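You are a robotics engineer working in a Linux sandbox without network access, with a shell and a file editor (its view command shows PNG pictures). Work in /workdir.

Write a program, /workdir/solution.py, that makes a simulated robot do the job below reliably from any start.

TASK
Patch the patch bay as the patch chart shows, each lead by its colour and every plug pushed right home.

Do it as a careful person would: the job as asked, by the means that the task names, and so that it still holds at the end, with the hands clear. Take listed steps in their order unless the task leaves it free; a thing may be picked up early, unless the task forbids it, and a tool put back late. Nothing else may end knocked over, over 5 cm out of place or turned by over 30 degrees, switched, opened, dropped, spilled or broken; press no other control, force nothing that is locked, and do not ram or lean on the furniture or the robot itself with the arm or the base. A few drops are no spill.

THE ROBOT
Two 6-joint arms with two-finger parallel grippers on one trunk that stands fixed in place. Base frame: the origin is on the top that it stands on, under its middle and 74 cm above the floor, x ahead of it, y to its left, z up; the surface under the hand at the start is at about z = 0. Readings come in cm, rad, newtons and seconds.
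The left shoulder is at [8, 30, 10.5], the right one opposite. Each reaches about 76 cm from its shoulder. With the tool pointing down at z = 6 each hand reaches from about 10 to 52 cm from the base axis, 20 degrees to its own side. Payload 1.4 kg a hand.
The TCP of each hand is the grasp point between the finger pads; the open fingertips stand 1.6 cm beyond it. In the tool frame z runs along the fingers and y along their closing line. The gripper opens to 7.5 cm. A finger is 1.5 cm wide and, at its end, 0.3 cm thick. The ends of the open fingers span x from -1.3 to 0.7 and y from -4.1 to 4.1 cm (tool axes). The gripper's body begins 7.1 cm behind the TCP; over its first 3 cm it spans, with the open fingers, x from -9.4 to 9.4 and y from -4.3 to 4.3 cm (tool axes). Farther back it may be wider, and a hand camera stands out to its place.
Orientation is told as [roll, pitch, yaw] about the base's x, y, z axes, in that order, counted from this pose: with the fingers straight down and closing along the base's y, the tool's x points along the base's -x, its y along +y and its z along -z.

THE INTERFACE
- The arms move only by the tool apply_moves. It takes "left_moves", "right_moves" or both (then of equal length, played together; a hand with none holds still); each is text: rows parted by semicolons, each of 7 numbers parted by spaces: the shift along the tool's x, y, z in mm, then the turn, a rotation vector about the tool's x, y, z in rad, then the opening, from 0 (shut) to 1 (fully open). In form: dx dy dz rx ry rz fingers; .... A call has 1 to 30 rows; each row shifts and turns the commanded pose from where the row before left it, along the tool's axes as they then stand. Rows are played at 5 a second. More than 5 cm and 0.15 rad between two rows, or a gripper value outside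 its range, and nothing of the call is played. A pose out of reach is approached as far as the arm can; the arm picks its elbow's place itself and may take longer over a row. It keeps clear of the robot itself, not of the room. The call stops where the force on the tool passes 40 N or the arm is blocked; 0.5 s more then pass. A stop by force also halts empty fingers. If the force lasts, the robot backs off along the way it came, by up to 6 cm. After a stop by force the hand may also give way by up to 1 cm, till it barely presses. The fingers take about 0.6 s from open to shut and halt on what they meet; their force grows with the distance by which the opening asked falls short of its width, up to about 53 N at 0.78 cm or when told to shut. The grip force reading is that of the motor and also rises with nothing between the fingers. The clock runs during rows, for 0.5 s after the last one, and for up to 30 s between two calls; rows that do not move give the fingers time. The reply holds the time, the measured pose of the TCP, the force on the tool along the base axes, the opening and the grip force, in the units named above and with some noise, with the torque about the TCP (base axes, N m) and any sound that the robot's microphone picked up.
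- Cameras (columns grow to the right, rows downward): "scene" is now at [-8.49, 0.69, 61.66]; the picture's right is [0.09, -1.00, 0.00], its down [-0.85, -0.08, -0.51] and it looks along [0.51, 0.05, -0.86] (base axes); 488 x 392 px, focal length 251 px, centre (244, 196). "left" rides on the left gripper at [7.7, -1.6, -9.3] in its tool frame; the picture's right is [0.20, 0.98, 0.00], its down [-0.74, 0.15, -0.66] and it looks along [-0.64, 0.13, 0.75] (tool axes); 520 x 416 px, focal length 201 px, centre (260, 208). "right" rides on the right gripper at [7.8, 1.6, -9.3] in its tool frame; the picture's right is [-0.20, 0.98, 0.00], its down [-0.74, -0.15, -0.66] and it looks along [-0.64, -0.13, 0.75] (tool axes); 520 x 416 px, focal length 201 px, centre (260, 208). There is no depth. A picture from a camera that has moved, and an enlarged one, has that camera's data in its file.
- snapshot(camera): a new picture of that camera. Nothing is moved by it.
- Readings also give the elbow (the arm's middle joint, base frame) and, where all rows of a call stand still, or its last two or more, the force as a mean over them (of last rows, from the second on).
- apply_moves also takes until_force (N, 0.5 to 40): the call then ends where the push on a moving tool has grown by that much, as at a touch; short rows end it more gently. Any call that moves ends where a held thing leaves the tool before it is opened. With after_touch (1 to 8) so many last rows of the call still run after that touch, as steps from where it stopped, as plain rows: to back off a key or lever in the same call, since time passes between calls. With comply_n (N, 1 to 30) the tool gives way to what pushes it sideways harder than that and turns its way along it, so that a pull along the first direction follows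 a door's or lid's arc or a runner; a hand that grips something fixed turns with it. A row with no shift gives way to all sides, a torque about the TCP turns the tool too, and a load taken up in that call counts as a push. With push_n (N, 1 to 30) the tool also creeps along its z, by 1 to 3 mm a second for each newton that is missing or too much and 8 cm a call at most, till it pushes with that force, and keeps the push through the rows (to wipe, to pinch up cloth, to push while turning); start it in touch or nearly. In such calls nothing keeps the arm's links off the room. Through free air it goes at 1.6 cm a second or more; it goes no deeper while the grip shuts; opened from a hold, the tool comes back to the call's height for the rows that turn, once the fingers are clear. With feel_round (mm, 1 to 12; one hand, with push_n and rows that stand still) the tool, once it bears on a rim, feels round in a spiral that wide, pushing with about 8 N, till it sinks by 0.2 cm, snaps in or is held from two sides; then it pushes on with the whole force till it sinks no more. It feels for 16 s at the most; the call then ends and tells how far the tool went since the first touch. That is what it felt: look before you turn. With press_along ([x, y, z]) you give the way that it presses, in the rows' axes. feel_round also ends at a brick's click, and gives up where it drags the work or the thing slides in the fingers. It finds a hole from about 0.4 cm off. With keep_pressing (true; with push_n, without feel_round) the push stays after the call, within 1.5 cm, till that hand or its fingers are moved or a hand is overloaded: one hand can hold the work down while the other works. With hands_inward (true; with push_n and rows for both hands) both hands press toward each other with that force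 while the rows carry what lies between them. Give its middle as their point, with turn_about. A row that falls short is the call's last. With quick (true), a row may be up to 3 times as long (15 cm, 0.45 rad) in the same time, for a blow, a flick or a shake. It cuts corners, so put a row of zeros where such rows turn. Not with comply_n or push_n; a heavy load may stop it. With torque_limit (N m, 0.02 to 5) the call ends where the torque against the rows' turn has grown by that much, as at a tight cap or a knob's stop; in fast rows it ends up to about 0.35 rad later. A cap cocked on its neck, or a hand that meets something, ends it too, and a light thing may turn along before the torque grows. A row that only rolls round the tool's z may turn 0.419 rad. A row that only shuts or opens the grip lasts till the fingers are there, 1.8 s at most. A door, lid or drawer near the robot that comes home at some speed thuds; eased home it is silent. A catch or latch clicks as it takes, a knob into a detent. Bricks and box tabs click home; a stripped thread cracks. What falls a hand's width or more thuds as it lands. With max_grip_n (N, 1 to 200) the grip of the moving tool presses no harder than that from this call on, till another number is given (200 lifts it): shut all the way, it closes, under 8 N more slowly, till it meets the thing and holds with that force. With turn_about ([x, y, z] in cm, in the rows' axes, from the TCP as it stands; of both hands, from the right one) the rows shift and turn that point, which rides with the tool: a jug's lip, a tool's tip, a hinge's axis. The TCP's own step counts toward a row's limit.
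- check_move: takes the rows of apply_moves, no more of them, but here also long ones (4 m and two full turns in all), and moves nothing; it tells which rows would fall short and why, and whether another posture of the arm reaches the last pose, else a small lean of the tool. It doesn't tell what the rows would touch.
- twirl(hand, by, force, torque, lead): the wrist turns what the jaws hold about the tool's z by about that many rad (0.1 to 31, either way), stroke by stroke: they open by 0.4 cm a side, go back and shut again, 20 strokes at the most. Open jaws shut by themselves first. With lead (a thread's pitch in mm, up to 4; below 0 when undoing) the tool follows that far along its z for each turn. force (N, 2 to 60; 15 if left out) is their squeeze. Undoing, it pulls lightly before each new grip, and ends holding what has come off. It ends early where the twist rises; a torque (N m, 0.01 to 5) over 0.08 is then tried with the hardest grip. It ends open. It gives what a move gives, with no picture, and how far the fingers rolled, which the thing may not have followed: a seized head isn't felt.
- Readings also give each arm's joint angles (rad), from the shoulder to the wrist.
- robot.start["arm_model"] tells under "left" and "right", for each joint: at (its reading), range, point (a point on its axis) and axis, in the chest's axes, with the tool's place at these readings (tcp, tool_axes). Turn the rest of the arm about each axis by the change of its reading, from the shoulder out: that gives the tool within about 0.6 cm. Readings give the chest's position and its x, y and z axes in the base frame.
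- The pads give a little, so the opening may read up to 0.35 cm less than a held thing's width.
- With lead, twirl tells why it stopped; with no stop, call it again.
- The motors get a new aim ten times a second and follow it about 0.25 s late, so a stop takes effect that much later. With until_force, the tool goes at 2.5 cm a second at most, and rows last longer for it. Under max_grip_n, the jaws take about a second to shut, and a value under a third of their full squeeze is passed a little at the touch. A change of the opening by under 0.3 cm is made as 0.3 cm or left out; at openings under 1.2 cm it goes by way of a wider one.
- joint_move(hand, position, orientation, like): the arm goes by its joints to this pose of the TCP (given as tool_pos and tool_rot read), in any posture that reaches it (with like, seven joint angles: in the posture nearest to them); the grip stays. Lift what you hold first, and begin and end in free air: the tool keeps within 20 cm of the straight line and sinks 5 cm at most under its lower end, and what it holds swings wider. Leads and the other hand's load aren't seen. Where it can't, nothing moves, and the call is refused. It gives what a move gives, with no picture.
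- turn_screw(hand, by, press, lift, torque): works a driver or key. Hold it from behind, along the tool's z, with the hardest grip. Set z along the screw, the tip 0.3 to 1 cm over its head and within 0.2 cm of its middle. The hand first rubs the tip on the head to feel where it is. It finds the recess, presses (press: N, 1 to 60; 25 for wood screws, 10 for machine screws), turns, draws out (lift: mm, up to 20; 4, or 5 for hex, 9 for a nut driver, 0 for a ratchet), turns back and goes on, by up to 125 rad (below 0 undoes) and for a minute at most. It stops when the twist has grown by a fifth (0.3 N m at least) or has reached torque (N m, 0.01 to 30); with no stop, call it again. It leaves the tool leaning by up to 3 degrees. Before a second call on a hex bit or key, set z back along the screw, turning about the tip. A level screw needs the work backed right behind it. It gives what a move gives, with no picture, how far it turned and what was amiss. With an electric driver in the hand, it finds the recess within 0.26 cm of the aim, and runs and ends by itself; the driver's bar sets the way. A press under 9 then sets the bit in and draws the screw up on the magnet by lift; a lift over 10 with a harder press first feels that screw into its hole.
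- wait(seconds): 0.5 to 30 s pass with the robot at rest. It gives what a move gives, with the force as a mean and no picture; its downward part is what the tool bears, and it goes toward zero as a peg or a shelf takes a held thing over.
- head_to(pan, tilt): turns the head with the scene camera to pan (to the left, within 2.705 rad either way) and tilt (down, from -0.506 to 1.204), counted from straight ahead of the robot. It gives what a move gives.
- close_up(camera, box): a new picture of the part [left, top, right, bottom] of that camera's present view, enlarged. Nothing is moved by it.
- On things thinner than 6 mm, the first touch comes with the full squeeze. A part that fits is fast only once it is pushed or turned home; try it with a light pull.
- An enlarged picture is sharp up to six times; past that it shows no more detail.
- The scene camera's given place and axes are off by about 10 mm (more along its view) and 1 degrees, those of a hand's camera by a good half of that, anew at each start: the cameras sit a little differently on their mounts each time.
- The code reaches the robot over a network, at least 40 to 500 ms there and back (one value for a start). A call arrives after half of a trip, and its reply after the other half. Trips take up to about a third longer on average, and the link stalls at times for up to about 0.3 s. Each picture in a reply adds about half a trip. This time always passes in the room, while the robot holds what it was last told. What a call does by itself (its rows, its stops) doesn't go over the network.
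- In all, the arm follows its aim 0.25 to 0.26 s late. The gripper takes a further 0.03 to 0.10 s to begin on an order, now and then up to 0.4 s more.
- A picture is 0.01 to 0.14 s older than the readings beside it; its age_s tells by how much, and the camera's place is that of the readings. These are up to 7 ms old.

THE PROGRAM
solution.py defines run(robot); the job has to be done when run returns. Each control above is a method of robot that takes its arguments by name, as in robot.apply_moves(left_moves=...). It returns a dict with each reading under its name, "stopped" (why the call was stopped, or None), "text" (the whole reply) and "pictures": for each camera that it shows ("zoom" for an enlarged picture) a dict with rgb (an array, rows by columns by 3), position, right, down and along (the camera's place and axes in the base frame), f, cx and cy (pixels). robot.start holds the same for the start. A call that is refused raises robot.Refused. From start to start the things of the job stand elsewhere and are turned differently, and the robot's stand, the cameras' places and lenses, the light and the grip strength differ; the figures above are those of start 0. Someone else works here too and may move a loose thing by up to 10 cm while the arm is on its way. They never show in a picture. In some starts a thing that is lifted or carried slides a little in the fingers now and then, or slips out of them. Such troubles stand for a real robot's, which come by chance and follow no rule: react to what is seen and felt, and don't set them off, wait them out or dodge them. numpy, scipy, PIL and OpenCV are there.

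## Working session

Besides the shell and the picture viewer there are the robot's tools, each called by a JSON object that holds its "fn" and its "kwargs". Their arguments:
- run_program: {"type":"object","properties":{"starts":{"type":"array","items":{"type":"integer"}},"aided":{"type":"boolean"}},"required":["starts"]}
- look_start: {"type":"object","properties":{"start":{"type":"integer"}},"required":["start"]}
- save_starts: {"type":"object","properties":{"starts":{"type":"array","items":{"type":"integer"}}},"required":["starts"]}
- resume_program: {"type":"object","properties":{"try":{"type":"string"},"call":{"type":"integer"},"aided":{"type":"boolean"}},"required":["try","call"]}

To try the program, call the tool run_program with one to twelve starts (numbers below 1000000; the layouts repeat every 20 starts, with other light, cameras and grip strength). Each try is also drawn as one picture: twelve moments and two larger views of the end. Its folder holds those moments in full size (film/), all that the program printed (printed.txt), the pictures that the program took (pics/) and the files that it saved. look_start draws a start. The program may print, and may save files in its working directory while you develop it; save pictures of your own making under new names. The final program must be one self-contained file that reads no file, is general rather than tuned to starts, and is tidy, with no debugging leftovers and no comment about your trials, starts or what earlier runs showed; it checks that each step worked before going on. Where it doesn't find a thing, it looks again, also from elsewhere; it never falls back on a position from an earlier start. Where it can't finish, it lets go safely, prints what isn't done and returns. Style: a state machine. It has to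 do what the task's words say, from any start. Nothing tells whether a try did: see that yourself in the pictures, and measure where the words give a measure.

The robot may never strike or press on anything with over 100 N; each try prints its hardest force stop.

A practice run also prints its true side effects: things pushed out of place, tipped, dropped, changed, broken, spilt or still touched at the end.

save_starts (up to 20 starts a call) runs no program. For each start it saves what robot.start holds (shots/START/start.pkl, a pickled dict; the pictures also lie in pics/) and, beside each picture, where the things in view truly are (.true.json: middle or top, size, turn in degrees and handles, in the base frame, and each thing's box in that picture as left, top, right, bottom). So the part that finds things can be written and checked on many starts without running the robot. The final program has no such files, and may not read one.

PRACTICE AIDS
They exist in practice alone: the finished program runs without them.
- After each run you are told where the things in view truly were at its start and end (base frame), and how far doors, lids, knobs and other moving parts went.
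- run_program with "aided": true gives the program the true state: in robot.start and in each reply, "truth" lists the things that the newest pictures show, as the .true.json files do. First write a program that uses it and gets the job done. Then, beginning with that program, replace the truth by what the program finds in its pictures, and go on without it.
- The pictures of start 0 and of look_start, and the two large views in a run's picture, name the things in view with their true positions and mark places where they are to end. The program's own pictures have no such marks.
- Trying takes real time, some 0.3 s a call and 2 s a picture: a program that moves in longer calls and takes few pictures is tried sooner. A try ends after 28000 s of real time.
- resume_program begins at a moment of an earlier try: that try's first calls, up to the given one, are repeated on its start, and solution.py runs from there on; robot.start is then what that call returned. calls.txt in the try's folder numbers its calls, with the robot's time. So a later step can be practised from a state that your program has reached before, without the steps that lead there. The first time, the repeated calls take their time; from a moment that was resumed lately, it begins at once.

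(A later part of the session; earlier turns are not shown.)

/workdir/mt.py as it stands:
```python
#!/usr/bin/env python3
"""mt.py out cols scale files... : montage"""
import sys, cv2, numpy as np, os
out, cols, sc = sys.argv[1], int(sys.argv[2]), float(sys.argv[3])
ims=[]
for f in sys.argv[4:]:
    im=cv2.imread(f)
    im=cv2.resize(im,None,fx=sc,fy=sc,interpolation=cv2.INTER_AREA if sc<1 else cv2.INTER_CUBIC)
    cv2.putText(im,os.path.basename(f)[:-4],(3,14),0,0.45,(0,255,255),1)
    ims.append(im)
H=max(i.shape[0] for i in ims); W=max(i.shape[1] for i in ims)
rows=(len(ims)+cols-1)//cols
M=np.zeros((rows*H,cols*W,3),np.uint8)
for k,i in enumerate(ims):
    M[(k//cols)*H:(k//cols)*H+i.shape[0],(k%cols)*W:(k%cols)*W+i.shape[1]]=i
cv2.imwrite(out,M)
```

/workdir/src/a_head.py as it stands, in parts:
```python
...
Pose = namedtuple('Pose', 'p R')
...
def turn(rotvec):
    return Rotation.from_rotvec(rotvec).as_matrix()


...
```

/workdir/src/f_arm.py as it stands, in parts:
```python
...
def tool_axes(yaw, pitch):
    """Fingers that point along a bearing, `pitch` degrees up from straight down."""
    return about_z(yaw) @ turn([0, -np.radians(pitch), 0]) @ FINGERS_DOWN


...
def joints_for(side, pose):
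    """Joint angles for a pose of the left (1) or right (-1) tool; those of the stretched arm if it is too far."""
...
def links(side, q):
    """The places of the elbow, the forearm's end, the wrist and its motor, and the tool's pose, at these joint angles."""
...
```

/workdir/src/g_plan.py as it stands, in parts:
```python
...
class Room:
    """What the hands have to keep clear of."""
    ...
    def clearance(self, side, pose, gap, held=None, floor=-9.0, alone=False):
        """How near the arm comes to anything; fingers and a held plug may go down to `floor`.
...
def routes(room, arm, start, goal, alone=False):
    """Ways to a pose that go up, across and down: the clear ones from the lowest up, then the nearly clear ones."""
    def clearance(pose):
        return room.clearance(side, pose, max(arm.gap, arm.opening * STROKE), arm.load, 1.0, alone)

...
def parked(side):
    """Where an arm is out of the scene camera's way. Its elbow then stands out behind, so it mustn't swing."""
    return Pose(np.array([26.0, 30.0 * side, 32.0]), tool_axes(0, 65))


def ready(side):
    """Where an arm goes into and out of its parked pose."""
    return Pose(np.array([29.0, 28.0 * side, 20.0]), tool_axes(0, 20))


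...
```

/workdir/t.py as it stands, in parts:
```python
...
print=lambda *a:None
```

{"fn": "run_program", "kwargs": {"starts": [64,72,75,70]}}

```text
start 64: the program ran to its end; ended at 1290 s after 875 calls; force stops 0; side effects: pb green a is still touched; pb yellow lead is still touched; picture: runs/038_start64/film.png
truly, at the start (base frame, cm): red lead middle [51.0, 15.5, 4.2]; red plug middle [42.3, 20.6, 0.7], turned -103.0 degrees; red plug middle [40.5, 14.9, 0.7], turned -93.0 degrees; blue lead middle [32.4, 17.4, 0.5]; blue plug middle [20.9, 17.7, 0.7], turned -83.0 degrees; blue plug middle [21.2, 14.8, 0.7], turned -86.0 degrees; yellow lead middle [28.1, -18.5, 0.3]; yellow plug middle [17.0, -21.9, 0.7], turned -62.0 degrees; yellow plug middle [19.1, -25.8, 0.7], turned -62.0 degrees; green lead middle [34.5, -36.9, 0.3]; green plug middle [23.4, -33.6, 0.7], turned -96.0 degrees; green plug middle [22.9, -37.9, 0.7], turned -96.0 degrees; white lead middle [33.1, 22.5, 0.3]; white plug middle [23.7, 29.3, 0.7], turned -115.0 degrees; white plug middle [21.8, 25.4, 0.7], turned -114.0 degrees; tailpiece middle [43.1, -44.0, 0.7], turned -90.0 degrees
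truly, at the end (base frame, cm): red lead middle [39.2, -2.1, 10.6]; red plug middle [32.8, -4.6, 6.4], turned 115.0 degrees; red plug middle [37.9, 3.4, 6.4], turned -180.0 degrees; blue lead middle [35.6, 4.4, 8.8]; blue plug middle [37.8, -0.6, 6.4], turned 133.0 degrees; blue plug middle [32.8, 3.4, 6.4], turned -51.0 degrees; yellow lead middle [39.4, -8.0, 8.9]; yellow plug middle [32.8, -12.6, 6.4], turned -83.0 degrees; yellow plug middle [37.8, -4.6, 6.4], turned 5.0 degrees; green lead middle [33.6, -6.5, 9.6]; green plug middle [26.4, 5.1, 13.4], turned 117.0 degrees; green plug middle [39.3, -14.4, 6.6], turned 124.0 degrees; white lead middle [40.1, -9.7, 13.6]; white plug middle [37.8, -16.6, 6.4], turned 93.0 degrees; white plug middle [32.8, -8.6, 6.4], turned 146.0 degrees; patch bay middle [35.4, -6.6, 3.0], turned -90.0 degrees

start 72: the program ran to its end; ended at 1164 s after 752 calls; force stops 2, the hardest at 40 N; side effects: none; picture: runs/038_start72/film.png
truly, at the start (base frame, cm): red lead middle [43.8, 22.4, 0.3]; red plug middle [32.8, 25.1, 0.7], turned -93.0 degrees; red plug middle [32.6, 20.7, 0.7], turned -93.0 degrees; blue lead middle [27.3, 34.7, 0.4]; blue plug middle [16.6, 29.8, 0.7], turned -53.0 degrees; blue plug middle [19.4, 26.3, 0.7], turned -55.0 degrees; yellow lead middle [44.0, -18.7, 0.3]; yellow plug middle [32.6, -17.2, 0.7], turned -70.0 degrees; yellow plug middle [34.1, -21.3, 0.7], turned -70.0 degrees; green lead middle [31.8, -26.2, 0.3]; green plug middle [20.6, -23.1, 0.7], turned -94.0 degrees; green plug middle [20.3, -27.5, 0.7], turned -94.0 degrees; white lead middle [29.6, 34.7, 0.6]; tailpiece middle [43.1, -39.0, 0.7], turned -90.0 degrees; guitar bridge middle [30.5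, -39.0, 0.7], turned -90.0 degrees; pickup ring middle [42.7, -45.3, 0.5], turned -90.0 degrees
truly, at the end (base frame, cm): red lead middle [38.0, 7.5, 10.6]; red plug middle [31.5, 4.1, 6.4], turned 117.0 degrees; red plug middle [35.7, 12.6, 6.4], turned 175.0 degrees; blue lead middle [35.5, 15.7, 13.0]; blue plug middle [36.1, 8.6, 6.4], turned 132.0 degrees; blue plug middle [30.8, 12.1, 6.4], turned -155.0 degrees; yellow lead middle [38.8, -0.8, 9.6]; yellow plug middle [32.2, -3.8, 6.4], turned 0.0 degrees; yellow plug middle [36.5, 4.6, 6.4], turned 71.0 degrees; green lead middle [30.7, 1.5, 9.0]; green plug middle [37.2, -3.4, 6.4], turned -82.0 degrees; green plug middle [31.1, 8.1, 6.4], turned 101.0 degrees; white lead middle [34.4, -4.8, 9.1]; white plug middle [37.6, -7.3, 6.4], turned 98.0 degrees; white plug middle [31.9, 0.2, 6.4], turned -106.0 degrees; guitar bridge middle [30.5, -39.0, 0.7], turned -90.0 degrees

start 75: the program ran to its end; ended at 808 s after 437 calls; force stops 0; side effects: pb yellow b is still touched; pb yellow lead is still touched; picture: runs/038_start75/film.png
truly, at the start (base frame, cm): red lead middle [38.1, 19.7, 0.3]; red plug middle [26.8, 16.9, 0.7], turned -63.0 degrees; red plug middle [28.8, 13.0, 0.7], turned -63.0 degrees; blue lead middle [50.7, 24.5, 0.3]; blue plug middle [40.7, 30.0, 0.7], turned -109.0 degrees; blue plug middle [38.9, 25.7, 0.7], turned -108.0 degrees; yellow lead middle [49.5, -23.9, 0.3]; yellow plug middle [37.7, -22.8, 0.7], turned -74.0 degrees; yellow plug middle [38.9, -27.0, 0.7], turned -74.0 degrees; green lead middle [33.9, -27.8, 0.3]; green plug middle [22.9, -26.7, 0.7], turned -54.0 degrees; green plug middle [25.5, -30.3, 0.7], turned -54.0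 degrees; white lead middle [33.2, 30.9, 0.3]; white plug middle [21.8, 30.3, 0.7], turned -76.0 degrees; white plug middle [22.5, 25.9, 0.7], turned -76.0 degrees; tailpiece middle [43.1, -44.0, 0.7], turned -90.0 degrees
truly, at the end (base frame, cm): red lead middle [26.0, 2.1, 9.1]; red plug middle [27.4, -2.9, 6.4], turned 102.0 degrees; red plug middle [32.9, 4.8, 6.4], turned -135.0 degrees; blue lead middle [50.7, 24.5, 0.3]; blue plug middle [40.7, 30.0, 0.7], turned -109.0 degrees; blue plug middle [38.9, 25.7, 0.7], turned -108.0 degrees; yellow lead middle [21.3, 9.3, 4.3]; yellow plug middle [22.3, -8.1, 0.7], turned 1.0 degrees; green lead middle [32.3, -7.1, 9.4]; green plug middle [27.7, 1.1, 6.4], turned 86.0 degrees; green plug middle [31.8, -11.2, 6.4], turned -8.0 degrees; white lead middle [33.2, 30.9, 0.3]; white plug middle [21.8, 30.3, 0.7], turned -76.0 degrees; patch bay middle [29.8, -5.0, 3.0], turned -94.0 degrees; guitar bridge middle [30.5, -44.0, 0.7], turned -90.0 degrees; pickup ring middle [30.5, -50.3, 0.5], turned -90.0 degrees

start 70: the program ran to its end; ended at 839 s after 510 calls; force stops 0; side effects: pb blue b is still touched; picture: runs/038_start70/film.png
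truly, at the start (base frame, cm): red lead middle [46.1, 25.8, 0.5]; red plug middle [38.9, 23.5, 0.7], turned -72.0 degrees; red plug middle [40.2, 19.3, 0.7], turned -72.0 degrees; blue lead middle [36.6, 28.6, 0.3]; blue plug middle [25.8, 32.8, 0.7], turned -100.0 degrees; blue plug middle [25.0, 28.5, 0.7], turned -100.0 degrees; yellow lead middle [51.0, -19.5, 0.3]; yellow plug middle [39.5, -17.6, 0.7], turned -89.0 degrees; yellow plug middle [39.6, -22.0, 0.7], turned -89.0 degrees; green lead middle [31.2, -25.0, 0.3]; green plug middle [21.0, -19.5, 0.7], turned -107.0 degrees; green plug middle [19.7, -23.7, 0.7], turned -107.0 degrees; white lead middle [28.4, 46.1, 0.3]; tailpiece middle [43.1, -39.0, 0.7], turned -90.0 degrees; guitar bridge middle [30.5, -39.0, 0.7], turned -90.0 degrees; pickup ring middle [42.7, -45.3, 0.5], turned -90.0 degrees
truly, at the end (base frame, cm): red lead middle [34.1, 6.8, 9.6]; red plug middle [28.4, 3.0, 6.4], turned 107.0 degrees; red plug middle [34.2, 10.4, 6.5], turned -165.0 degrees; blue lead middle [10.6, -8.1, 3.7]; blue plug middle [12.7, -4.0, 0.7], turned -127.0 degrees; blue plug middle [14.2, -12.1, 6.1], turned -128.0 degrees; yellow lead middle [30.0, -0.8, 8.9]; yellow plug middle [27.5, -5.0, 6.4], turned -90.0 degrees; yellow plug middle [33.3, 2.5, 6.4], turned 56.0 degrees; green lead middle [31.0, 1.0, 9.1]; green plug middle [32.5, -5.5, 6.5], turned -34.0 degrees; green plug middle [28.8, 7.0, 6.4], turned 53.0 degrees; white lead middle [28.4, 46.1, 0.3]; white plug middle [17.1, 42.7, 0.7], turned -53.0 degrees; white plug middle [19.7, 39.2, 0.7], turned -53.0 degrees; patch bay middle [30.7, 0.7, 3.0], turned -96.0 degrees
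```

```bash
cd /workdir; python sm.py 038; grep -h "^drawn" runs/038_*/log.txt
```

```text
## 038_start64
 t15 #6 yellow FR(0.34) SH
 t61 #11 yellow OF TA <gap 1.65> DR
 t152 #25 yellow AI02#30 EN... PR 14:2.06 18s:3.02 OK 2.80 OF TA AI14#44 EN.... PR 14:2.02 18s:3.02 OK 2.83
 t263 #53 red OF TA DR
 t331 #63 red AI12#68 EN... PR 14:1.96 18s:3.09 OK 2.52 OF TA AI00#80 EN... PR 14:1.99 18s:3.04 OK 2.42
 t440 #88 blue OF TA !!#98 TAKE a move was cut short: stopped in row 13 (left hand): the arm was blocked; the commanded <recover park a move was cut short: stopped in row 2 (left hand)> DR
 t530 #102 blue AI01#107 EN................. PR 14:1.92 18s:3.09 OK 2.48 OF TA AI10#136 EN.... PR 14:1.98 18s:3.06 OK 2.55
 t683 #145 white OF TA !!#158 TAKE the right hand doesn't get round the white plug OF TA DR
 t827 #173 white AI05#178 EN.... PR 14:1.96 18s:3.06 OK 2.67 OF TA !!#189 TAKE a move was cut short: stopped in row 7 (left hand): the arm was blocked (forearm on som <recover back_off a move was cut short: stopped in row 4 (left hand)> AI13#193 EN... PR 14:2.00 18s:2.42 OK 2.32
 t952 #201 green SH
 t978 #206 green OF TA DR
 t1056 #222 green AI04#227 EN....................... !!#255 ENTER the green plug doesn't find its jack AI !!#263 AIM the hand's camera doesn't find the panel AI !!#271 AIM the hand's camera doesn't find the panel AI04#279 EN................. PR 14:1.95 REG !!#302 REGRIP the right hand hasn't got the green plug: its fingers are 0.0 cm apart
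 seated 8
## 038_start70
 t14 #6 yellow OF TA DR
 t82 #16 yellow AI02#21 EN... PR 14:2.08 18s:3.02 OK 2.66 OF TA AI14#33 EN... PR 14:2.01 18s:3.10 OK 2.72
 t178 #41 red OF TA DR
 t241 #51 red !!#50 APPROACH the red plug lies where the left hand cannot take it DR
 t266 #54 red !!#53 APPROACH the red plug lies where the left hand cannot take it DR
 t292 #57 red AI12#62 EN... PR 14:1.95 18s:3.09 OK 2.69 OF TA AI00#74 EN....... PR 14:2.22 18s:3.08 OK 2.34
 t404 #87 green OF TA DR
 t466 #98 green AI11#103 EN......... PR 14:2.00 18s:3.02 OK 2.64 OF TA AI04#124 EN.... PR 14:1.99 18s:3.00 OK 2.56
 t583 #133 blue OF TA DR
 t649 #142 blue !!#141 APPROACH the blue plug lies where the left hand cannot take it DR
 t673 #145 blue !!#144 APPROACH the blue plug lies where the left hand cannot take it DR
 t698 #148 blue !!#147 APPROACH the blue plug lies where the left hand cannot take it DR
 t723 #151 blue AI01#158 EN.. !!#161 ENTER the blue plug has left the fingers OF TA DR
 t814 #169 blue !!#168 APPROACH the blue plug lies where the left hand cannot take it DR
 t839 #172 blue !!#171 APPROACH the blue plug lies where the left hand cannot take it
 seated 6
## 038_start72
 t14 #6 yellow OF TA DR
 t84 #16 yellow AI02#21 EN.... PR 14:2.05 18s:3.02 OK 2.67 OF TA AI14#35 EN... PR 14:2.05 18s:3.02 OK 2.69
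 t185 #43 red OF TA DR
 t249 #53 red AI12#58 EN........... PR 14:2.05 18s:3.00 OK 2.70 OF TA AI00#80 EN... PR 14:2.03 18s:3.03 OK 3.17
 t368 #88 green OF TA DR
 t433 #98 green !!#97 APPROACH the green plug lies where the right hand cannot take it DR
 t458 #101 green !!#100 APPROACH the green plug lies where the right hand cannot take it DR
 t482 #104 green AI11#113 EN... PR 14:2.05 18s:3.00 OK 2.78 OF TA AI04#130 EN.... PR 14:2.02 18:2.98 22:3.01 REG PR 14:2.75 18:2.33 22s:3.02 OK 2.53
 t634 #146 white OF TA DR
 t704 #157 white !!#159 PICK the white plug isn't under the hand DR
 t752 #163 white !!#162 APPROACH the white plug lies where the left hand cannot take it DR
 t776 #166 white AI05#175 EN.... PR 14:2.07 18s:4.00 OK 4.19 OF TA AI13#189 EN... PR 14:2.08 18s:2.55 OK 2.30
 t888 #197 blue OF TA DR
 t979 #209 blue AI !!#218 AIM the hand's camera doesn't find the panel AI !!#226 AIM the hand's camera doesn't find the panel AI01#230 EN... PR 14:2.00 18s:3.00 OK 2.61 OF TA AI !!#246 AIM the hand's camera doesn't find the panel AI10#256 EN... PR 14:2.08 18s:3.11 OK 2.75
 seated 10
## 038_start75
 t14 #6 green FR(0.22) SH
 t60 #11 green OF TA DR
 t160 #30 green !!#29 APPROACH the green plug lies where the right hand cannot take it DR
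 t187 #33 green !!#34 APPROACH the green plug lies where the right hand cannot take it DR
 t233 #38 green !!#37 APPROACH the green plug lies where the right hand cannot take it DR
 t259 #41 green !!#42 APPROACH the green plug lies where the right hand cannot take it DR
 t304 #46 green !!#47 APPROACH the green plug lies where the right hand cannot take it
 t348 #51 green OF TA !!#55 TAKE a move was cut short: stopped in row 13 (left hand): the arm was blocked; the commanded <recover back_off a move was cut short: stopped in row 4 (left hand)> DR
 t424 #59 green AI04#64 EN... PR 14:1.98 18s:3.01 OK 2.54 OF TA AI11#77 EN... PR 14:2.02 18s:3.00 OK 2.51
 t532 #85 red OF TA !!#89 TAKE a move was cut short: stopped in row 10 (left hand): the arm was blocked (forearm on so <recover back_off a move was cut short: stopped in row 4 (left hand)> DR
 t608 #93 red AI12#98 EN....... PR 14:1.79 18s:3.07 OK 2.61 OF TA AI00#118 EN... PR 14:2.03 18s:3.01 OK 2.38
 t742 #126 yellow OF TA DR
 t807 #136 yellow !!#135 APPROACH the yellow plug lies where the right hand cannot take it
 seated 4
drawn [-1.48 -2.57  0.  ] -15
drawn [ 5.64  0.91 -0.  ] 22
drawn [-10.42   6.21   0.  ] 22
drawn [ 3.96  4.29 -0.  ] -15
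drawn [-1.7  12.52  0.  ] 15
drawn [-0.76 -0.68  0.  ] -15
drawn [ 4.95 -7.06  0.  ] -30
drawn [ 6.02 -8.36 -0.  ] -30
drawn [ 3.85 -4.21  0.  ] -30
drawn [-3.32 -5.66 -0.  ] -7
drawn [-11.44  -3.01   0.  ] 38
drawn [-8.03 -1.9   0.  ] 22
drawn [-9.55 -2.13 -0.  ] 15
drawn [-6.53 -0.33  0.  ] 8
drawn [ -3.77 -10.     0.  ] -135
drawn [-3.6 -9.7  0. ] -135
drawn [ 6.8  -4.85  0.  ] 22
drawn [-4.48  6.17  0.  ] 0
drawn [-10.41   8.38   0.  ] 8
drawn [-8.38  6.7   0.  ] 15
drawn [-5.55  2.92 -0.  ] 0
drawn [-3.32  3.8   0.  ] 52
drawn [-5.16  7.14  0.  ] -165
drawn [-5.09  1.26  0.  ] 15
drawn [0.37 6.43 0.  ] -23
drawn [-9.33 -3.46  0.  ] -60
drawn [0. 0. 0.] 0
drawn [-9.75 -3.45  0.  ] -60
drawn [0. 0. 0.] 0
drawn [0. 0. 0.] 0
drawn [-2.25 -5.34 -0.  ] 60
drawn [-4.98 -1.96 -0.  ] -8
drawn [ 6.33 -7.25  0.  ] 15
```

```bash
cd /workdir; cat > v/hang.py <<'EOF'
import sys,glob,re,os
out=[]
d=sys.argv[1]
L=open(d+'/log.txt').read().split('\n')
for i,l in enumerate(L):
    if l.startswith('draw '):
        pics=[x.split()[1] for x in L[i:i+12] if x.startswith('  pic')]
        dr=[x for x in L[i:i+14] if x.startswith('drawn')]
        print(pics[:3],l,dr)
EOF
for s in 75 70; do python v/hang.py runs/038_start$s; done; rm -f v/a.png; python mt.py v/a.png 4 0.8 runs/038_start75/m{027,028,030,031,035,036,133,134}_*.jpg runs/038_start70/m{048,049,139,140}_*.jpg
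```

```text
['27', '28', '29'] draw [12.72 -8.64 33.6 ] -85 [20.   18.35  7.74] -90 [ 0.   -0.71 -0.71] likely [16.84  0.61  0.7 ] ['drawn [-9.33 -3.46  0.  ] -60']
['30', '31', '32'] draw [49.51  7.62 33.52] -55 [30.01 26.99  7.83] -40 [ 0.2  -0.17 -0.97] likely [44.23 14.27  0.7 ] ['drawn [0. 0. 0.] 0']
['35', '36', '37'] draw [12.72 -8.64 33.6 ] -85 [20.   18.35  7.74] -90 [ 0.   -0.71 -0.71] likely [16.84  0.61  0.7 ] ['drawn [-9.75 -3.45  0.  ] -60']
['38', '39', '40'] draw [49.51  7.62 33.52] -55 [30.01 26.99  7.83] -40 [ 0.2  -0.17 -0.97] likely [44.23 14.27  0.7 ] ['drawn [0. 0. 0.] 0']
['43', '44', '45'] draw [12.72 -8.64 33.6 ] -85 [20.   18.35  7.74] -90 [ 0.   -0.71 -0.71] likely [16.84  0.61  0.7 ] ['drawn [0. 0. 0.] 0']
['56', '57', '58'] draw [15.86 12.62 33.6 ] 70 [ 15.66 -15.09   7.74] 15 [ 0.68  0.18 -0.71] likely [17.5  3.   0.7] ['drawn [-2.25 -5.34 -0.  ] 60']
['90', '91', '92'] draw [15.83 18.52 33.52] 70 [15.73 -9.23  7.74] 40 [ 0.54  0.45 -0.71] likely [17.5  9.   0.7] ['drawn [-4.98 -1.96 -0.  ] -8']
['133', '134', '135'] draw [12.72 -8.64 33.6 ] -85 [20.   18.35  7.74] -90 [ 0.   -0.71 -0.71] likely [16.84  0.61  0.7 ] ['drawn [ 6.33 -7.25  0.  ] 15']
['13', '14', '15'] draw [12.72 -8.64 33.6 ] -85 [20.   18.35  7.74] -90 [ 0.   -0.71 -0.71] likely [16.84  0.61  0.7 ] ['drawn [-0.76 -0.68  0.  ] -15']
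['48', '49', '50'] draw [13.83 18.52 33.52] 70 [13.73 -9.23  7.74] 40 [ 0.54  0.45 -0.71] likely [15.5  9.   0.7] ['drawn [ 4.95 -7.06  0.  ] -30']
['51', '52', '53'] draw [13.96 15.5  33.52] 85 [ 13.66 -12.09   7.74] 15 [ 0.68  0.18 -0.71] likely [15.5  6.   0.7] ['drawn [ 6.02 -8.36 -0.  ] -30']
['54', '55', '56'] draw [12.72  8.64 33.6 ] 85 [ 20.   -18.35   7.74] 90 [ 0.    0.71 -0.71] likely [16.84 -0.61  0.7 ] ['drawn [ 3.85 -4.21  0.  ] -30']
['95', '96', '97'] draw [12.72 -8.64 33.6 ] -85 [20.   18.35  7.74] -90 [ 0.   -0.71 -0.71] likely [16.84  0.61  0.7 ] ['drawn [-3.32 -5.66 -0.  ] -7']
['139', '140', '141'] draw [13.83 18.52 33.52] 70 [13.73 -9.23  7.74] 40 [ 0.54  0.45 -0.71] likely [15.5  9.   0.7] ['drawn [-11.44  -3.01   0.  ] 38']
['142', '143', '144'] draw [13.96 15.5  33.52] 85 [ 13.66 -12.09   7.74] 15 [ 0.68  0.18 -0.71] likely [15.5  6.   0.7] ['drawn [-8.03 -1.9   0.  ] 22']
['145', '146', '147'] draw [12.72  8.64 33.6 ] 85 [ 20.   -18.35   7.74] 90 [ 0.    0.71 -0.71] likely [16.84 -0.61  0.7 ] ['drawn [-9.55 -2.13 -0.  ] 15']
['148', '149', '150'] draw [13.83 18.52 33.52] 70 [13.73 -9.23  7.74] 40 [ 0.54  0.45 -0.71] likely [15.5  9.   0.7] ['drawn [-6.53 -0.33  0.  ] 8']
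['166', '167', '168'] draw [15.83 18.52 33.52] 70 [15.73 -9.23  7.74] 40 [ 0.54  0.45 -0.71] likely [17.5  9.   0.7] ['drawn [ -3.77 -10.     0.  ] -135']
['169', '170', '171'] draw [13.96 15.5  33.52] 85 [ 13.66 -12.09   7.74] 15 [ 0.68  0.18 -0.71] likely [15.5  6.   0.7] ['drawn [-3.6 -9.7  0. ] -135']
```

View /workdir/v/a.png

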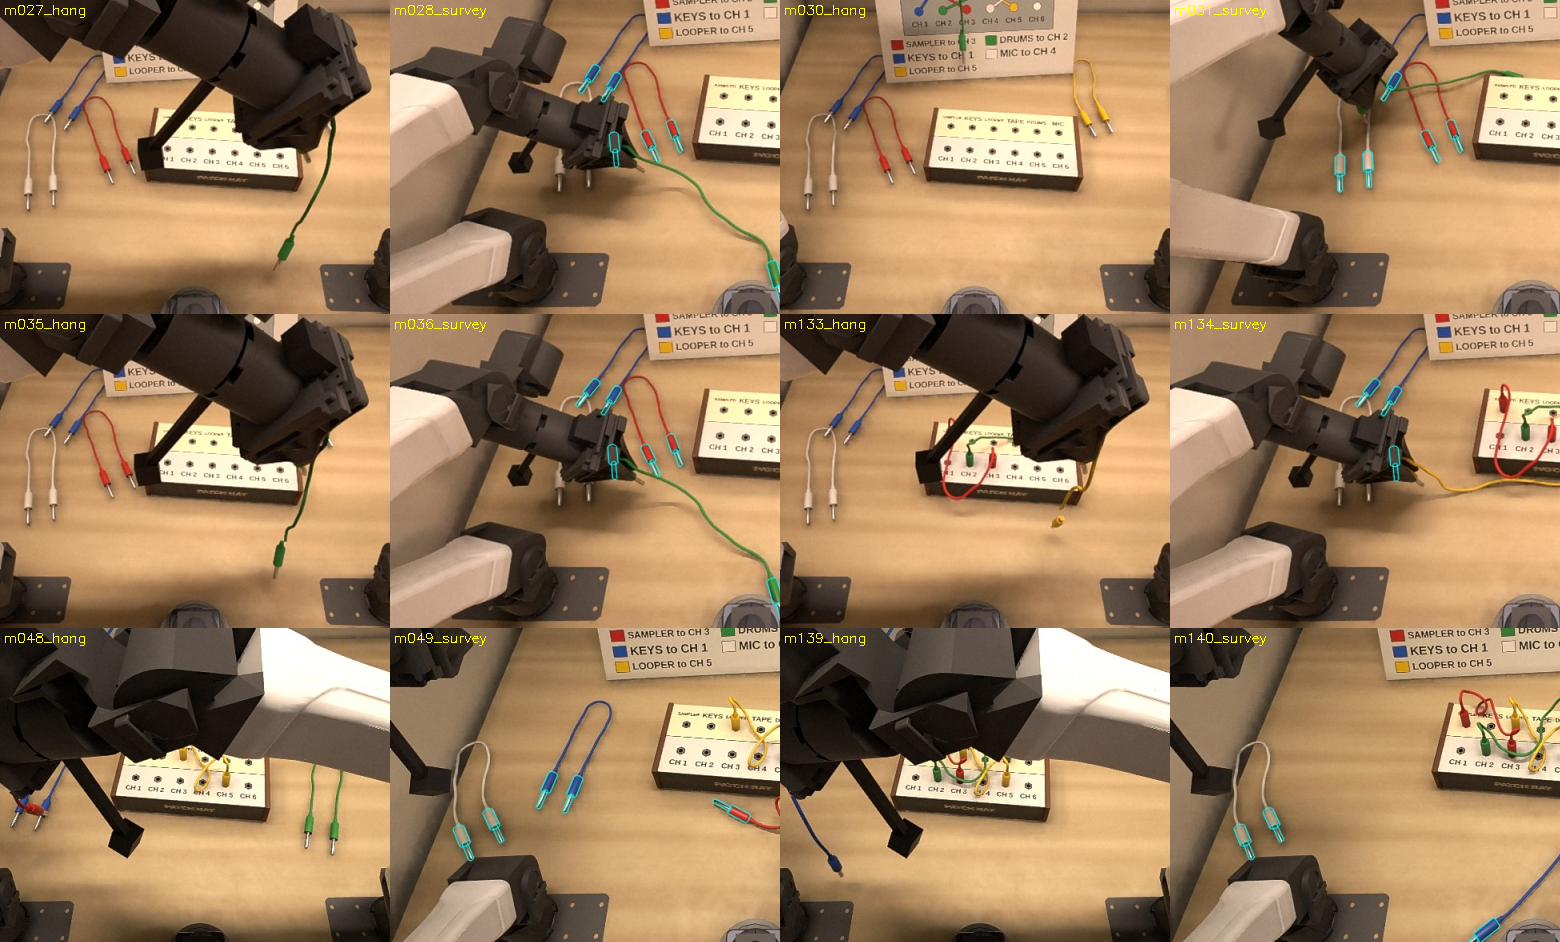

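```bash
cd /workdir; for s in 64 75; do grep "^edges" runs/038_start$s/log.txt; grep -B7 -A6 "SETBACK TAKE a move" runs/038_start$s/log.txt | cut -c1-330; done; sed -n 1,200p src/d_bay.py | grep -n "def table_edge" ; grep -n -A28 "def table_edge" src/*.py
```

```text
edges ((43.43 -0.02) (-90.00 0.00)) board [57.8   0.81 13.5 ] [ 0.9  -0.03 -0.43]
sight (0.88 0.91 0.91 0.92) [0.02 0.05 0.05] [ 0.08  0.22 -0.97]
  pic 98 offer
offer [0.02 0.08 0.79] [0.54 0.   0.84]
  mv 499.6 r [ 17.33 -11.81  19.  ] lag [-0.08  0.43  0.58] F [ 1 -4  0] gap 1.25 hardest press of base, trunk or arm so far: 32 N
  mv 500.9 l [ 19.72 -11.97  11.47] lag [ 0.03 -0.17  0.12] F [-1  2  0] gap 2.51 hardest press of base, trunk or arm so far: 32 N
  mv 502.7 l [19.84 -5.09 13.08] lag [-0.22  0.47 -0.8 ] F [ 1 -4 -1] gap 2.51 hardest press of base, trunk or arm so far: 32 N
  mv 506.2 l [23.2   4.66 22.32] lag [ 3.55 24.77  6.27] F [ 1 -2  1] gap 2.51 the left forearm leant on something, up to 32 N hardest press of base, trunk or arm so far: 32 N stops so far: 1 stopped in row 13 (left hand): the arm was blocked; the commanded pose is now the measured one
SETBACK TAKE a move was cut short: stopped in row 13 (left hand): the arm was blocked; the commanded pose is now the measured one
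===== RECOVER blue (0 0) 506.20
  mv 507.2 l [23.21  4.66 22.31] lag [-0.01  0.    0.01] F [ 0 -2  1] gap 2.51 hardest press of base, trunk or arm so far: 32 N stops so far: 1
  mv 508.3 l [23.21  4.66 22.3 ] lag [-0.01  0.    0.02] F [-1 -3  2] gap 2.51 hardest press of base, trunk or arm so far: 32 N stops so far: 1
  mv 509.9 l [22.19  7.66 21.92] lag [-0.92  1.12  3.57] F [ 12 -16   1] gap 2.51 the left forearm leant on something, up to 33 N hardest press of base, trunk or arm so far: 32 N stops so far: 1
  mv 511.2 l [22.45  8.31 22.  ] lag [ 3.42 21.68 10.02] F [ 1 -3  2] gap 2.51 the left forearm leant on something, up to 40 N hardest press of base, trunk or arm so far: 37 N stops so far: 2 stopped in row 2 (left hand): the arm was blocked (forearm on something outside); the commanded pose is now the measured one
NOTE recover park a move was cut short: stopped in row 2 (left hand)
--
sight (0.82 0.83 0.84 0.45) [ 0.02 -0.07 -0.04] [ 0.07  0.28 -0.96]
  pic 189 offer
offer [ 0.09 -0.01  0.53] [ 0.48 -0.    0.88]
  mv 903.9 r [ 19.65 -10.14  18.18] lag [0.19 0.11 0.24] F [ 0 -2  0] gap 1.25 hardest press of base, trunk or arm so far: 37 N stops so far: 3
  mv 905.3 l [21.86 -9.09 11.57] lag [-0.29  0.23 -0.5 ] F [ 1 -1  2] gap 2.51 hardest press of base, trunk or arm so far: 37 N stops so far: 3
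  mv 907.0 l [21.85 -2.48 12.81] lag [-0.16  0.71 -0.44] F [ 2 -6  0] gap 2.51 hardest press of base, trunk or arm so far: 37 N stops so far: 3
  mv 909.4 l [23.86  5.85 11.77] lag [ 2.01 24.14 20.25] F [ 4 -4  2] gap 2.51 the left forearm leant on something, up to 40 N hardest press of base, trunk or arm so far: 37 N stops so far: 4 stopped in row 7 (left hand): the arm was blocked (forearm on something outside); the commanded pose is now the measured one
SETBACK TAKE a move was cut short: stopped in row 7 (left hand): the arm was blocked (forearm on something outside); the commanded pose is now the measured one
===== RECOVER white (0 5) 909.40
  mv 910.4 l [23.85  5.8  11.76] lag [0.01 0.05 0.01] F [ 1 -2  2] gap 2.51 hardest press of base, trunk or arm so far: 37 N stops so far: 4
  mv 911.5 l [23.84  5.81 11.75] lag [0.02 0.04 0.02] F [ 2 -2  2] gap 2.51 hardest press of base, trunk or arm so far: 37 N stops so far: 4
  mv 912.9 l [22.65  7.88 10.52] lag [-0.33  2.08  4.28] F [5 0 3] gap 2.51 the left forearm leant on something, up to 42 N hardest press of base, trunk or arm so far: 41 N stops so far: 5 stopped in row 4 (left hand): the arm was blocked (forearm on something outside); the commanded pose is now the measured one
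NOTE recover back_off a move was cut short: stopped in row 4 (left hand)
  mv 914.4 l [25.8   3.6  12.43] lag [ 0.08 -0.05  0.16] F [-3  4 -3] gap 2.51 the left forearm leant on something, up to 5 N hardest press of base, trunk or arm so far: 41 N stops so far: 5
edges ((43.00 -0.00) (-90.00 0.00)) board [58.54 -0.15 13.5 ] [ 0.9   0.07 -0.43]
sight (0.94 0.94 0.89 0.93) [ 0.06 -0.03 -0.11] [ 0.17  0.17 -0.97]
  pic 55 offer
offer [ 0.18 -0.23  0.65] [ 0.51 -0.    0.86]
  mv 388.3 r [ 12.2  -12.82  16.94] lag [0.05 0.23 0.3 ] F [ 0 -2 -1] gap 1.27
  mv 389.7 l [ 13.54 -11.84  11.38] lag [ 0.24 -0.02 -0.14] F [0 0 2] gap 2.51
  mv 391.4 l [15.03 -4.95 12.5 ] lag [-0.1   0.3  -0.28] F [ 0 -4  0] gap 2.51
  mv 395.0 l [18.93  2.31 22.49] lag [ 8.7  26.82  2.68] F [ 2 -1  4] gap 2.51 the left forearm leant on something, up to 35 N stops so far: 1 stopped in row 13 (left hand): the arm was blocked; the commanded pose is now the measured one
SETBACK TAKE a move was cut short: stopped in row 13 (left hand): the arm was blocked; the commanded pose is now the measured one
===== RECOVER green None 395.00
  mv 395.9 l [18.91  2.3  22.48] lag [0.02 0.01 0.01] F [ 1 -1  3] gap 2.51 stops so far: 1
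  mv 397.1 l [18.91  2.3  22.47] lag [0.02 0.01 0.02] F [ 1 -2  2] gap 2.51 stops so far: 1
  mv 398.6 l [18.37  4.54 21.45] lag [-0.25  2.39  3.87] F [ 0 -2  0] gap 2.51 the left forearm leant on something, up to 26 N stops so far: 2 stopped in row 4 (left hand): the arm was blocked; the commanded pose is now the measured one
NOTE recover back_off a move was cut short: stopped in row 4 (left hand)
  mv 400.1 l [20.49  0.04 23.23] lag [ 0.21 -0.41  0.29] F [ 0  3 -3] gap 2.51 stops so far: 2
--
sight (0.92 0.91 0.91 0.57) [ 0.06 -0.06 -0.1 ] [ 0.19  0.26 -0.95]
  pic 89 offer
offer [0.11 0.02 0.43] [0.43 0.01 0.9 ]
  mv 572.0 r [ 12.27 -13.19  17.06] lag [0.03 0.18 0.34] F [-2 -2  0] gap 1.27 stops so far: 2
  mv 573.3 l [ 13.49 -12.03  11.51] lag [ 0.36 -0.26  0.4 ] F [0 4 0] gap 2.51 stops so far: 2
  mv 575.0 l [14.99 -5.49 12.5 ] lag [-0.01  0.63 -0.13] F [ 2 -4  0] gap 2.51 stops so far: 2
  mv 578.1 l [16.74 -1.56 24.75] lag [10.89 30.69  0.42] F [ 0 -1  2] gap 2.51 the left forearm leant on something, up to 19 N stops so far: 3 stopped in row 10 (left hand): the arm was blocked (forearm on something outside); the commanded pose is now the measured one
SETBACK TAKE a move was cut short: stopped in row 10 (left hand): the arm was blocked (forearm on something outside); the commanded pose is now the measured one
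===== RECOVER red (1 1) 578.10
  mv 579.0 l [16.72 -1.58 24.78] lag [ 0.02  0.02 -0.03] F [ 0 -1  1] gap 2.51 stops so far: 3
  mv 580.2 l [16.72 -1.58 24.78] lag [ 0.02  0.02 -0.03] F [ 0 -1  0] gap 2.51 stops so far: 3
  mv 581.7 l [17.23  0.94 23.45] lag [-0.4   2.54  3.27] F [2 0 1] gap 2.51 the left forearm leant on something, up to 37 N stops so far: 4 stopped in row 4 (left hand): the arm was blocked; the commanded pose is now the measured one
NOTE recover back_off a move was cut short: stopped in row 4 (left hand)
  mv 583.2 l [18.78 -3.91 25.15] lag [ 0.24 -0.27  0.37] F [-2  4 -2] gap 2.51 stops so far: 4
src/e_chart.py:69:def table_edge(view, sign):
src/e_chart.py-70-    """How far the table reaches on one side, as y = a + b * x; far away if no edge is in view."""
src/e_chart.py-71-    x = np.arange(16.0, 52.0)
src/e_chart.py-72-    best, edge = 0.1, (90.0 * sign, 0.0)
src/e_chart.py-73-    for slope in np.arange(-0.2, 0.21, 0.02):
src/e_chart.py-74-        starts = sign * np.arange(34, 70, 0.25) - 34 * slope
src/e_chart.py-75-        line = np.dstack(np.broadcast_arrays(x, starts[:, None] + slope * x, 0))
src/e_chart.py-76-        inner, outer = (sample(view.grey, view.project(line + [0, sign * d, 0])) for d in (-0.7, 0.7))
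src/e_chart.py-77-        drop = np.percentile(inner - outer, 35, axis=1)
src/e_chart.py-78-        if drop.max() > best:
src/e_chart.py-79-            best, edge = drop.max(), (starts[drop.argmax()], slope)
src/e_chart.py-80-    return edge
src/e_chart.py-81-
src/e_chart.py-82-
src/e_chart.py-83-def finger_tips(view, other, down):
src/e_chart.py-84-    """The pixels of both fingertips' ends, from left to right; `other` shows the fingers elsewhere."""
src/e_chart.py-85-    darker = cv2.GaussianBlur(other.grey - view.grey, (0, 0), 1.0)
src/e_chart.py-86-    level = max(np.percentile(darker, 96), 0.4)
src/e_chart.py-87-    count, labels, stats, _ = cv2.connectedComponentsWithStats((darker > 0.45 * level).astype(np.uint8))
src/e_chart.py-88-    tips = []
src/e_chart.py-89-    for label in 1 + np.argsort(-stats[1:, cv2.CC_STAT_AREA])[:2]:
src/e_chart.py-90-        pixels = np.argwhere(labels == label)[:, ::-1]
src/e_chart.py-91-        depth = pixels @ down
src/e_chart.py-92-        end = pixels[depth < depth.min() + 0.01 * view.f]
src/e_chart.py-93-        tips.append(end.mean(axis=0) - (np.mean(end @ down) - depth.min()) * down)
src/e_chart.py-94-    return sorted(tips, key=lambda tip: tip[0])
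src/e_chart.py-95-
src/e_chart.py-96-
```

```bash
cd /workdir; cat > v/t31.py <<'EOF'
exec(open('/workdir/v/dev.py').read())
class A: pass
G=A(); G.side=1; T=A(); T.side=-1; T.pose=parked(-1); G.gap=T.gap=2.5; G.opening=0.33; G.load=T.load=None
room=Room({1:G,-1:T}); room.edges=[(42,0),(-90,0)]; room.board=Pose(np.array([57.,0,13.5]),turn([0,.45,0])); room.bay=Pose(np.array([31.,0,5.8]),np.eye(3))
for p,yaw in (((19.8,-5,13),-90),((21.8,-2.5,12.8),-90),((15,-5,12.5),-78),((15,-5,12.5),-102),((24,14,13),-90),((18,13,13),-102)):
    a=Pose(np.array(p,float),tool_axes(yaw,75)); b=ready(1); t=time.time()
    w=next(routes(room,G,a,b)); t=time.time()-t
    print(p,yaw,'start %.1f'%room.clearance(1,a,2.5),'route %.1f'%min(room.clearance(1,x,2.5) for x in w),len(w),'zmax %.0f xmax %.0f'%(max(x.p[2] for x in w),max(x.p[0] for x in w)),'%.1fs'%t)
    qa,qb=joints_for(1,a),joints_for(1,b); arc=[links(1,qa+s*(qb-qa))[1] for s in np.linspace(0,1,12)]
    print('   arc %.1f'%min(room.clearance(1,x,2.5) for x in arc),[x.p.round(0).tolist() for x in arc[::2]])
EOF
python v/t31.py
```

```text
(19.8, -5, 13) -90 start 1.7 route -3.2 25 zmax 25 xmax 29 0.1s
   arc 1.7 [[20.0, -5.0, 13.0], [26.0, -1.0, 13.0], [31.0, 4.0, 14.0], [34.0, 11.0, 15.0], [34.0, 18.0, 16.0], [31.0, 25.0, 19.0]]
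(21.8, -2.5, 12.8) -90 start 1.5 route -2.2 25 zmax 25 xmax 29 0.1s
   arc 1.2 [[22.0, -2.0, 13.0], [28.0, 1.0, 13.0], [32.0, 6.0, 14.0], [34.0, 12.0, 15.0], [33.0, 19.0, 16.0], [31.0, 25.0, 19.0]]
(15, -5, 12.5) -78 start -2.2 route -6.8 24 zmax 25 xmax 29 0.1s
   arc -2.2 [[15.0, -5.0, 13.0], [23.0, -2.0, 12.0], [28.0, 3.0, 13.0], [32.0, 10.0, 14.0], [33.0, 18.0, 16.0], [31.0, 25.0, 19.0]]
(15, -5, 12.5) -102 start 1.1 route -4.3 27 zmax 25 xmax 29 0.1s
   arc 1.1 [[15.0, -5.0, 13.0], [23.0, -2.0, 13.0], [28.0, 3.0, 13.0], [32.0, 10.0, 14.0], [33.0, 17.0, 16.0], [31.0, 25.0, 19.0]]
(24, 14, 13) -90 start 3.0 route 4.4 17 zmax 20 xmax 29 0.0s
   arc 3.0 [[24.0, 14.0, 13.0], [25.0, 16.0, 13.0], [26.0, 19.0, 13.0], [27.0, 21.0, 14.0], [28.0, 24.0, 16.0], [29.0, 27.0, 19.0]]
(18, 13, 13) -102 start 3.0 route 4.4 18 zmax 20 xmax 29 0.0s
   arc 3.0 [[18.0, 13.0, 13.0], [19.0, 16.0, 12.0], [21.0, 18.0, 13.0], [23.0, 21.0, 14.0], [25.0, 24.0, 16.0], [28.0, 27.0, 19.0]]
```

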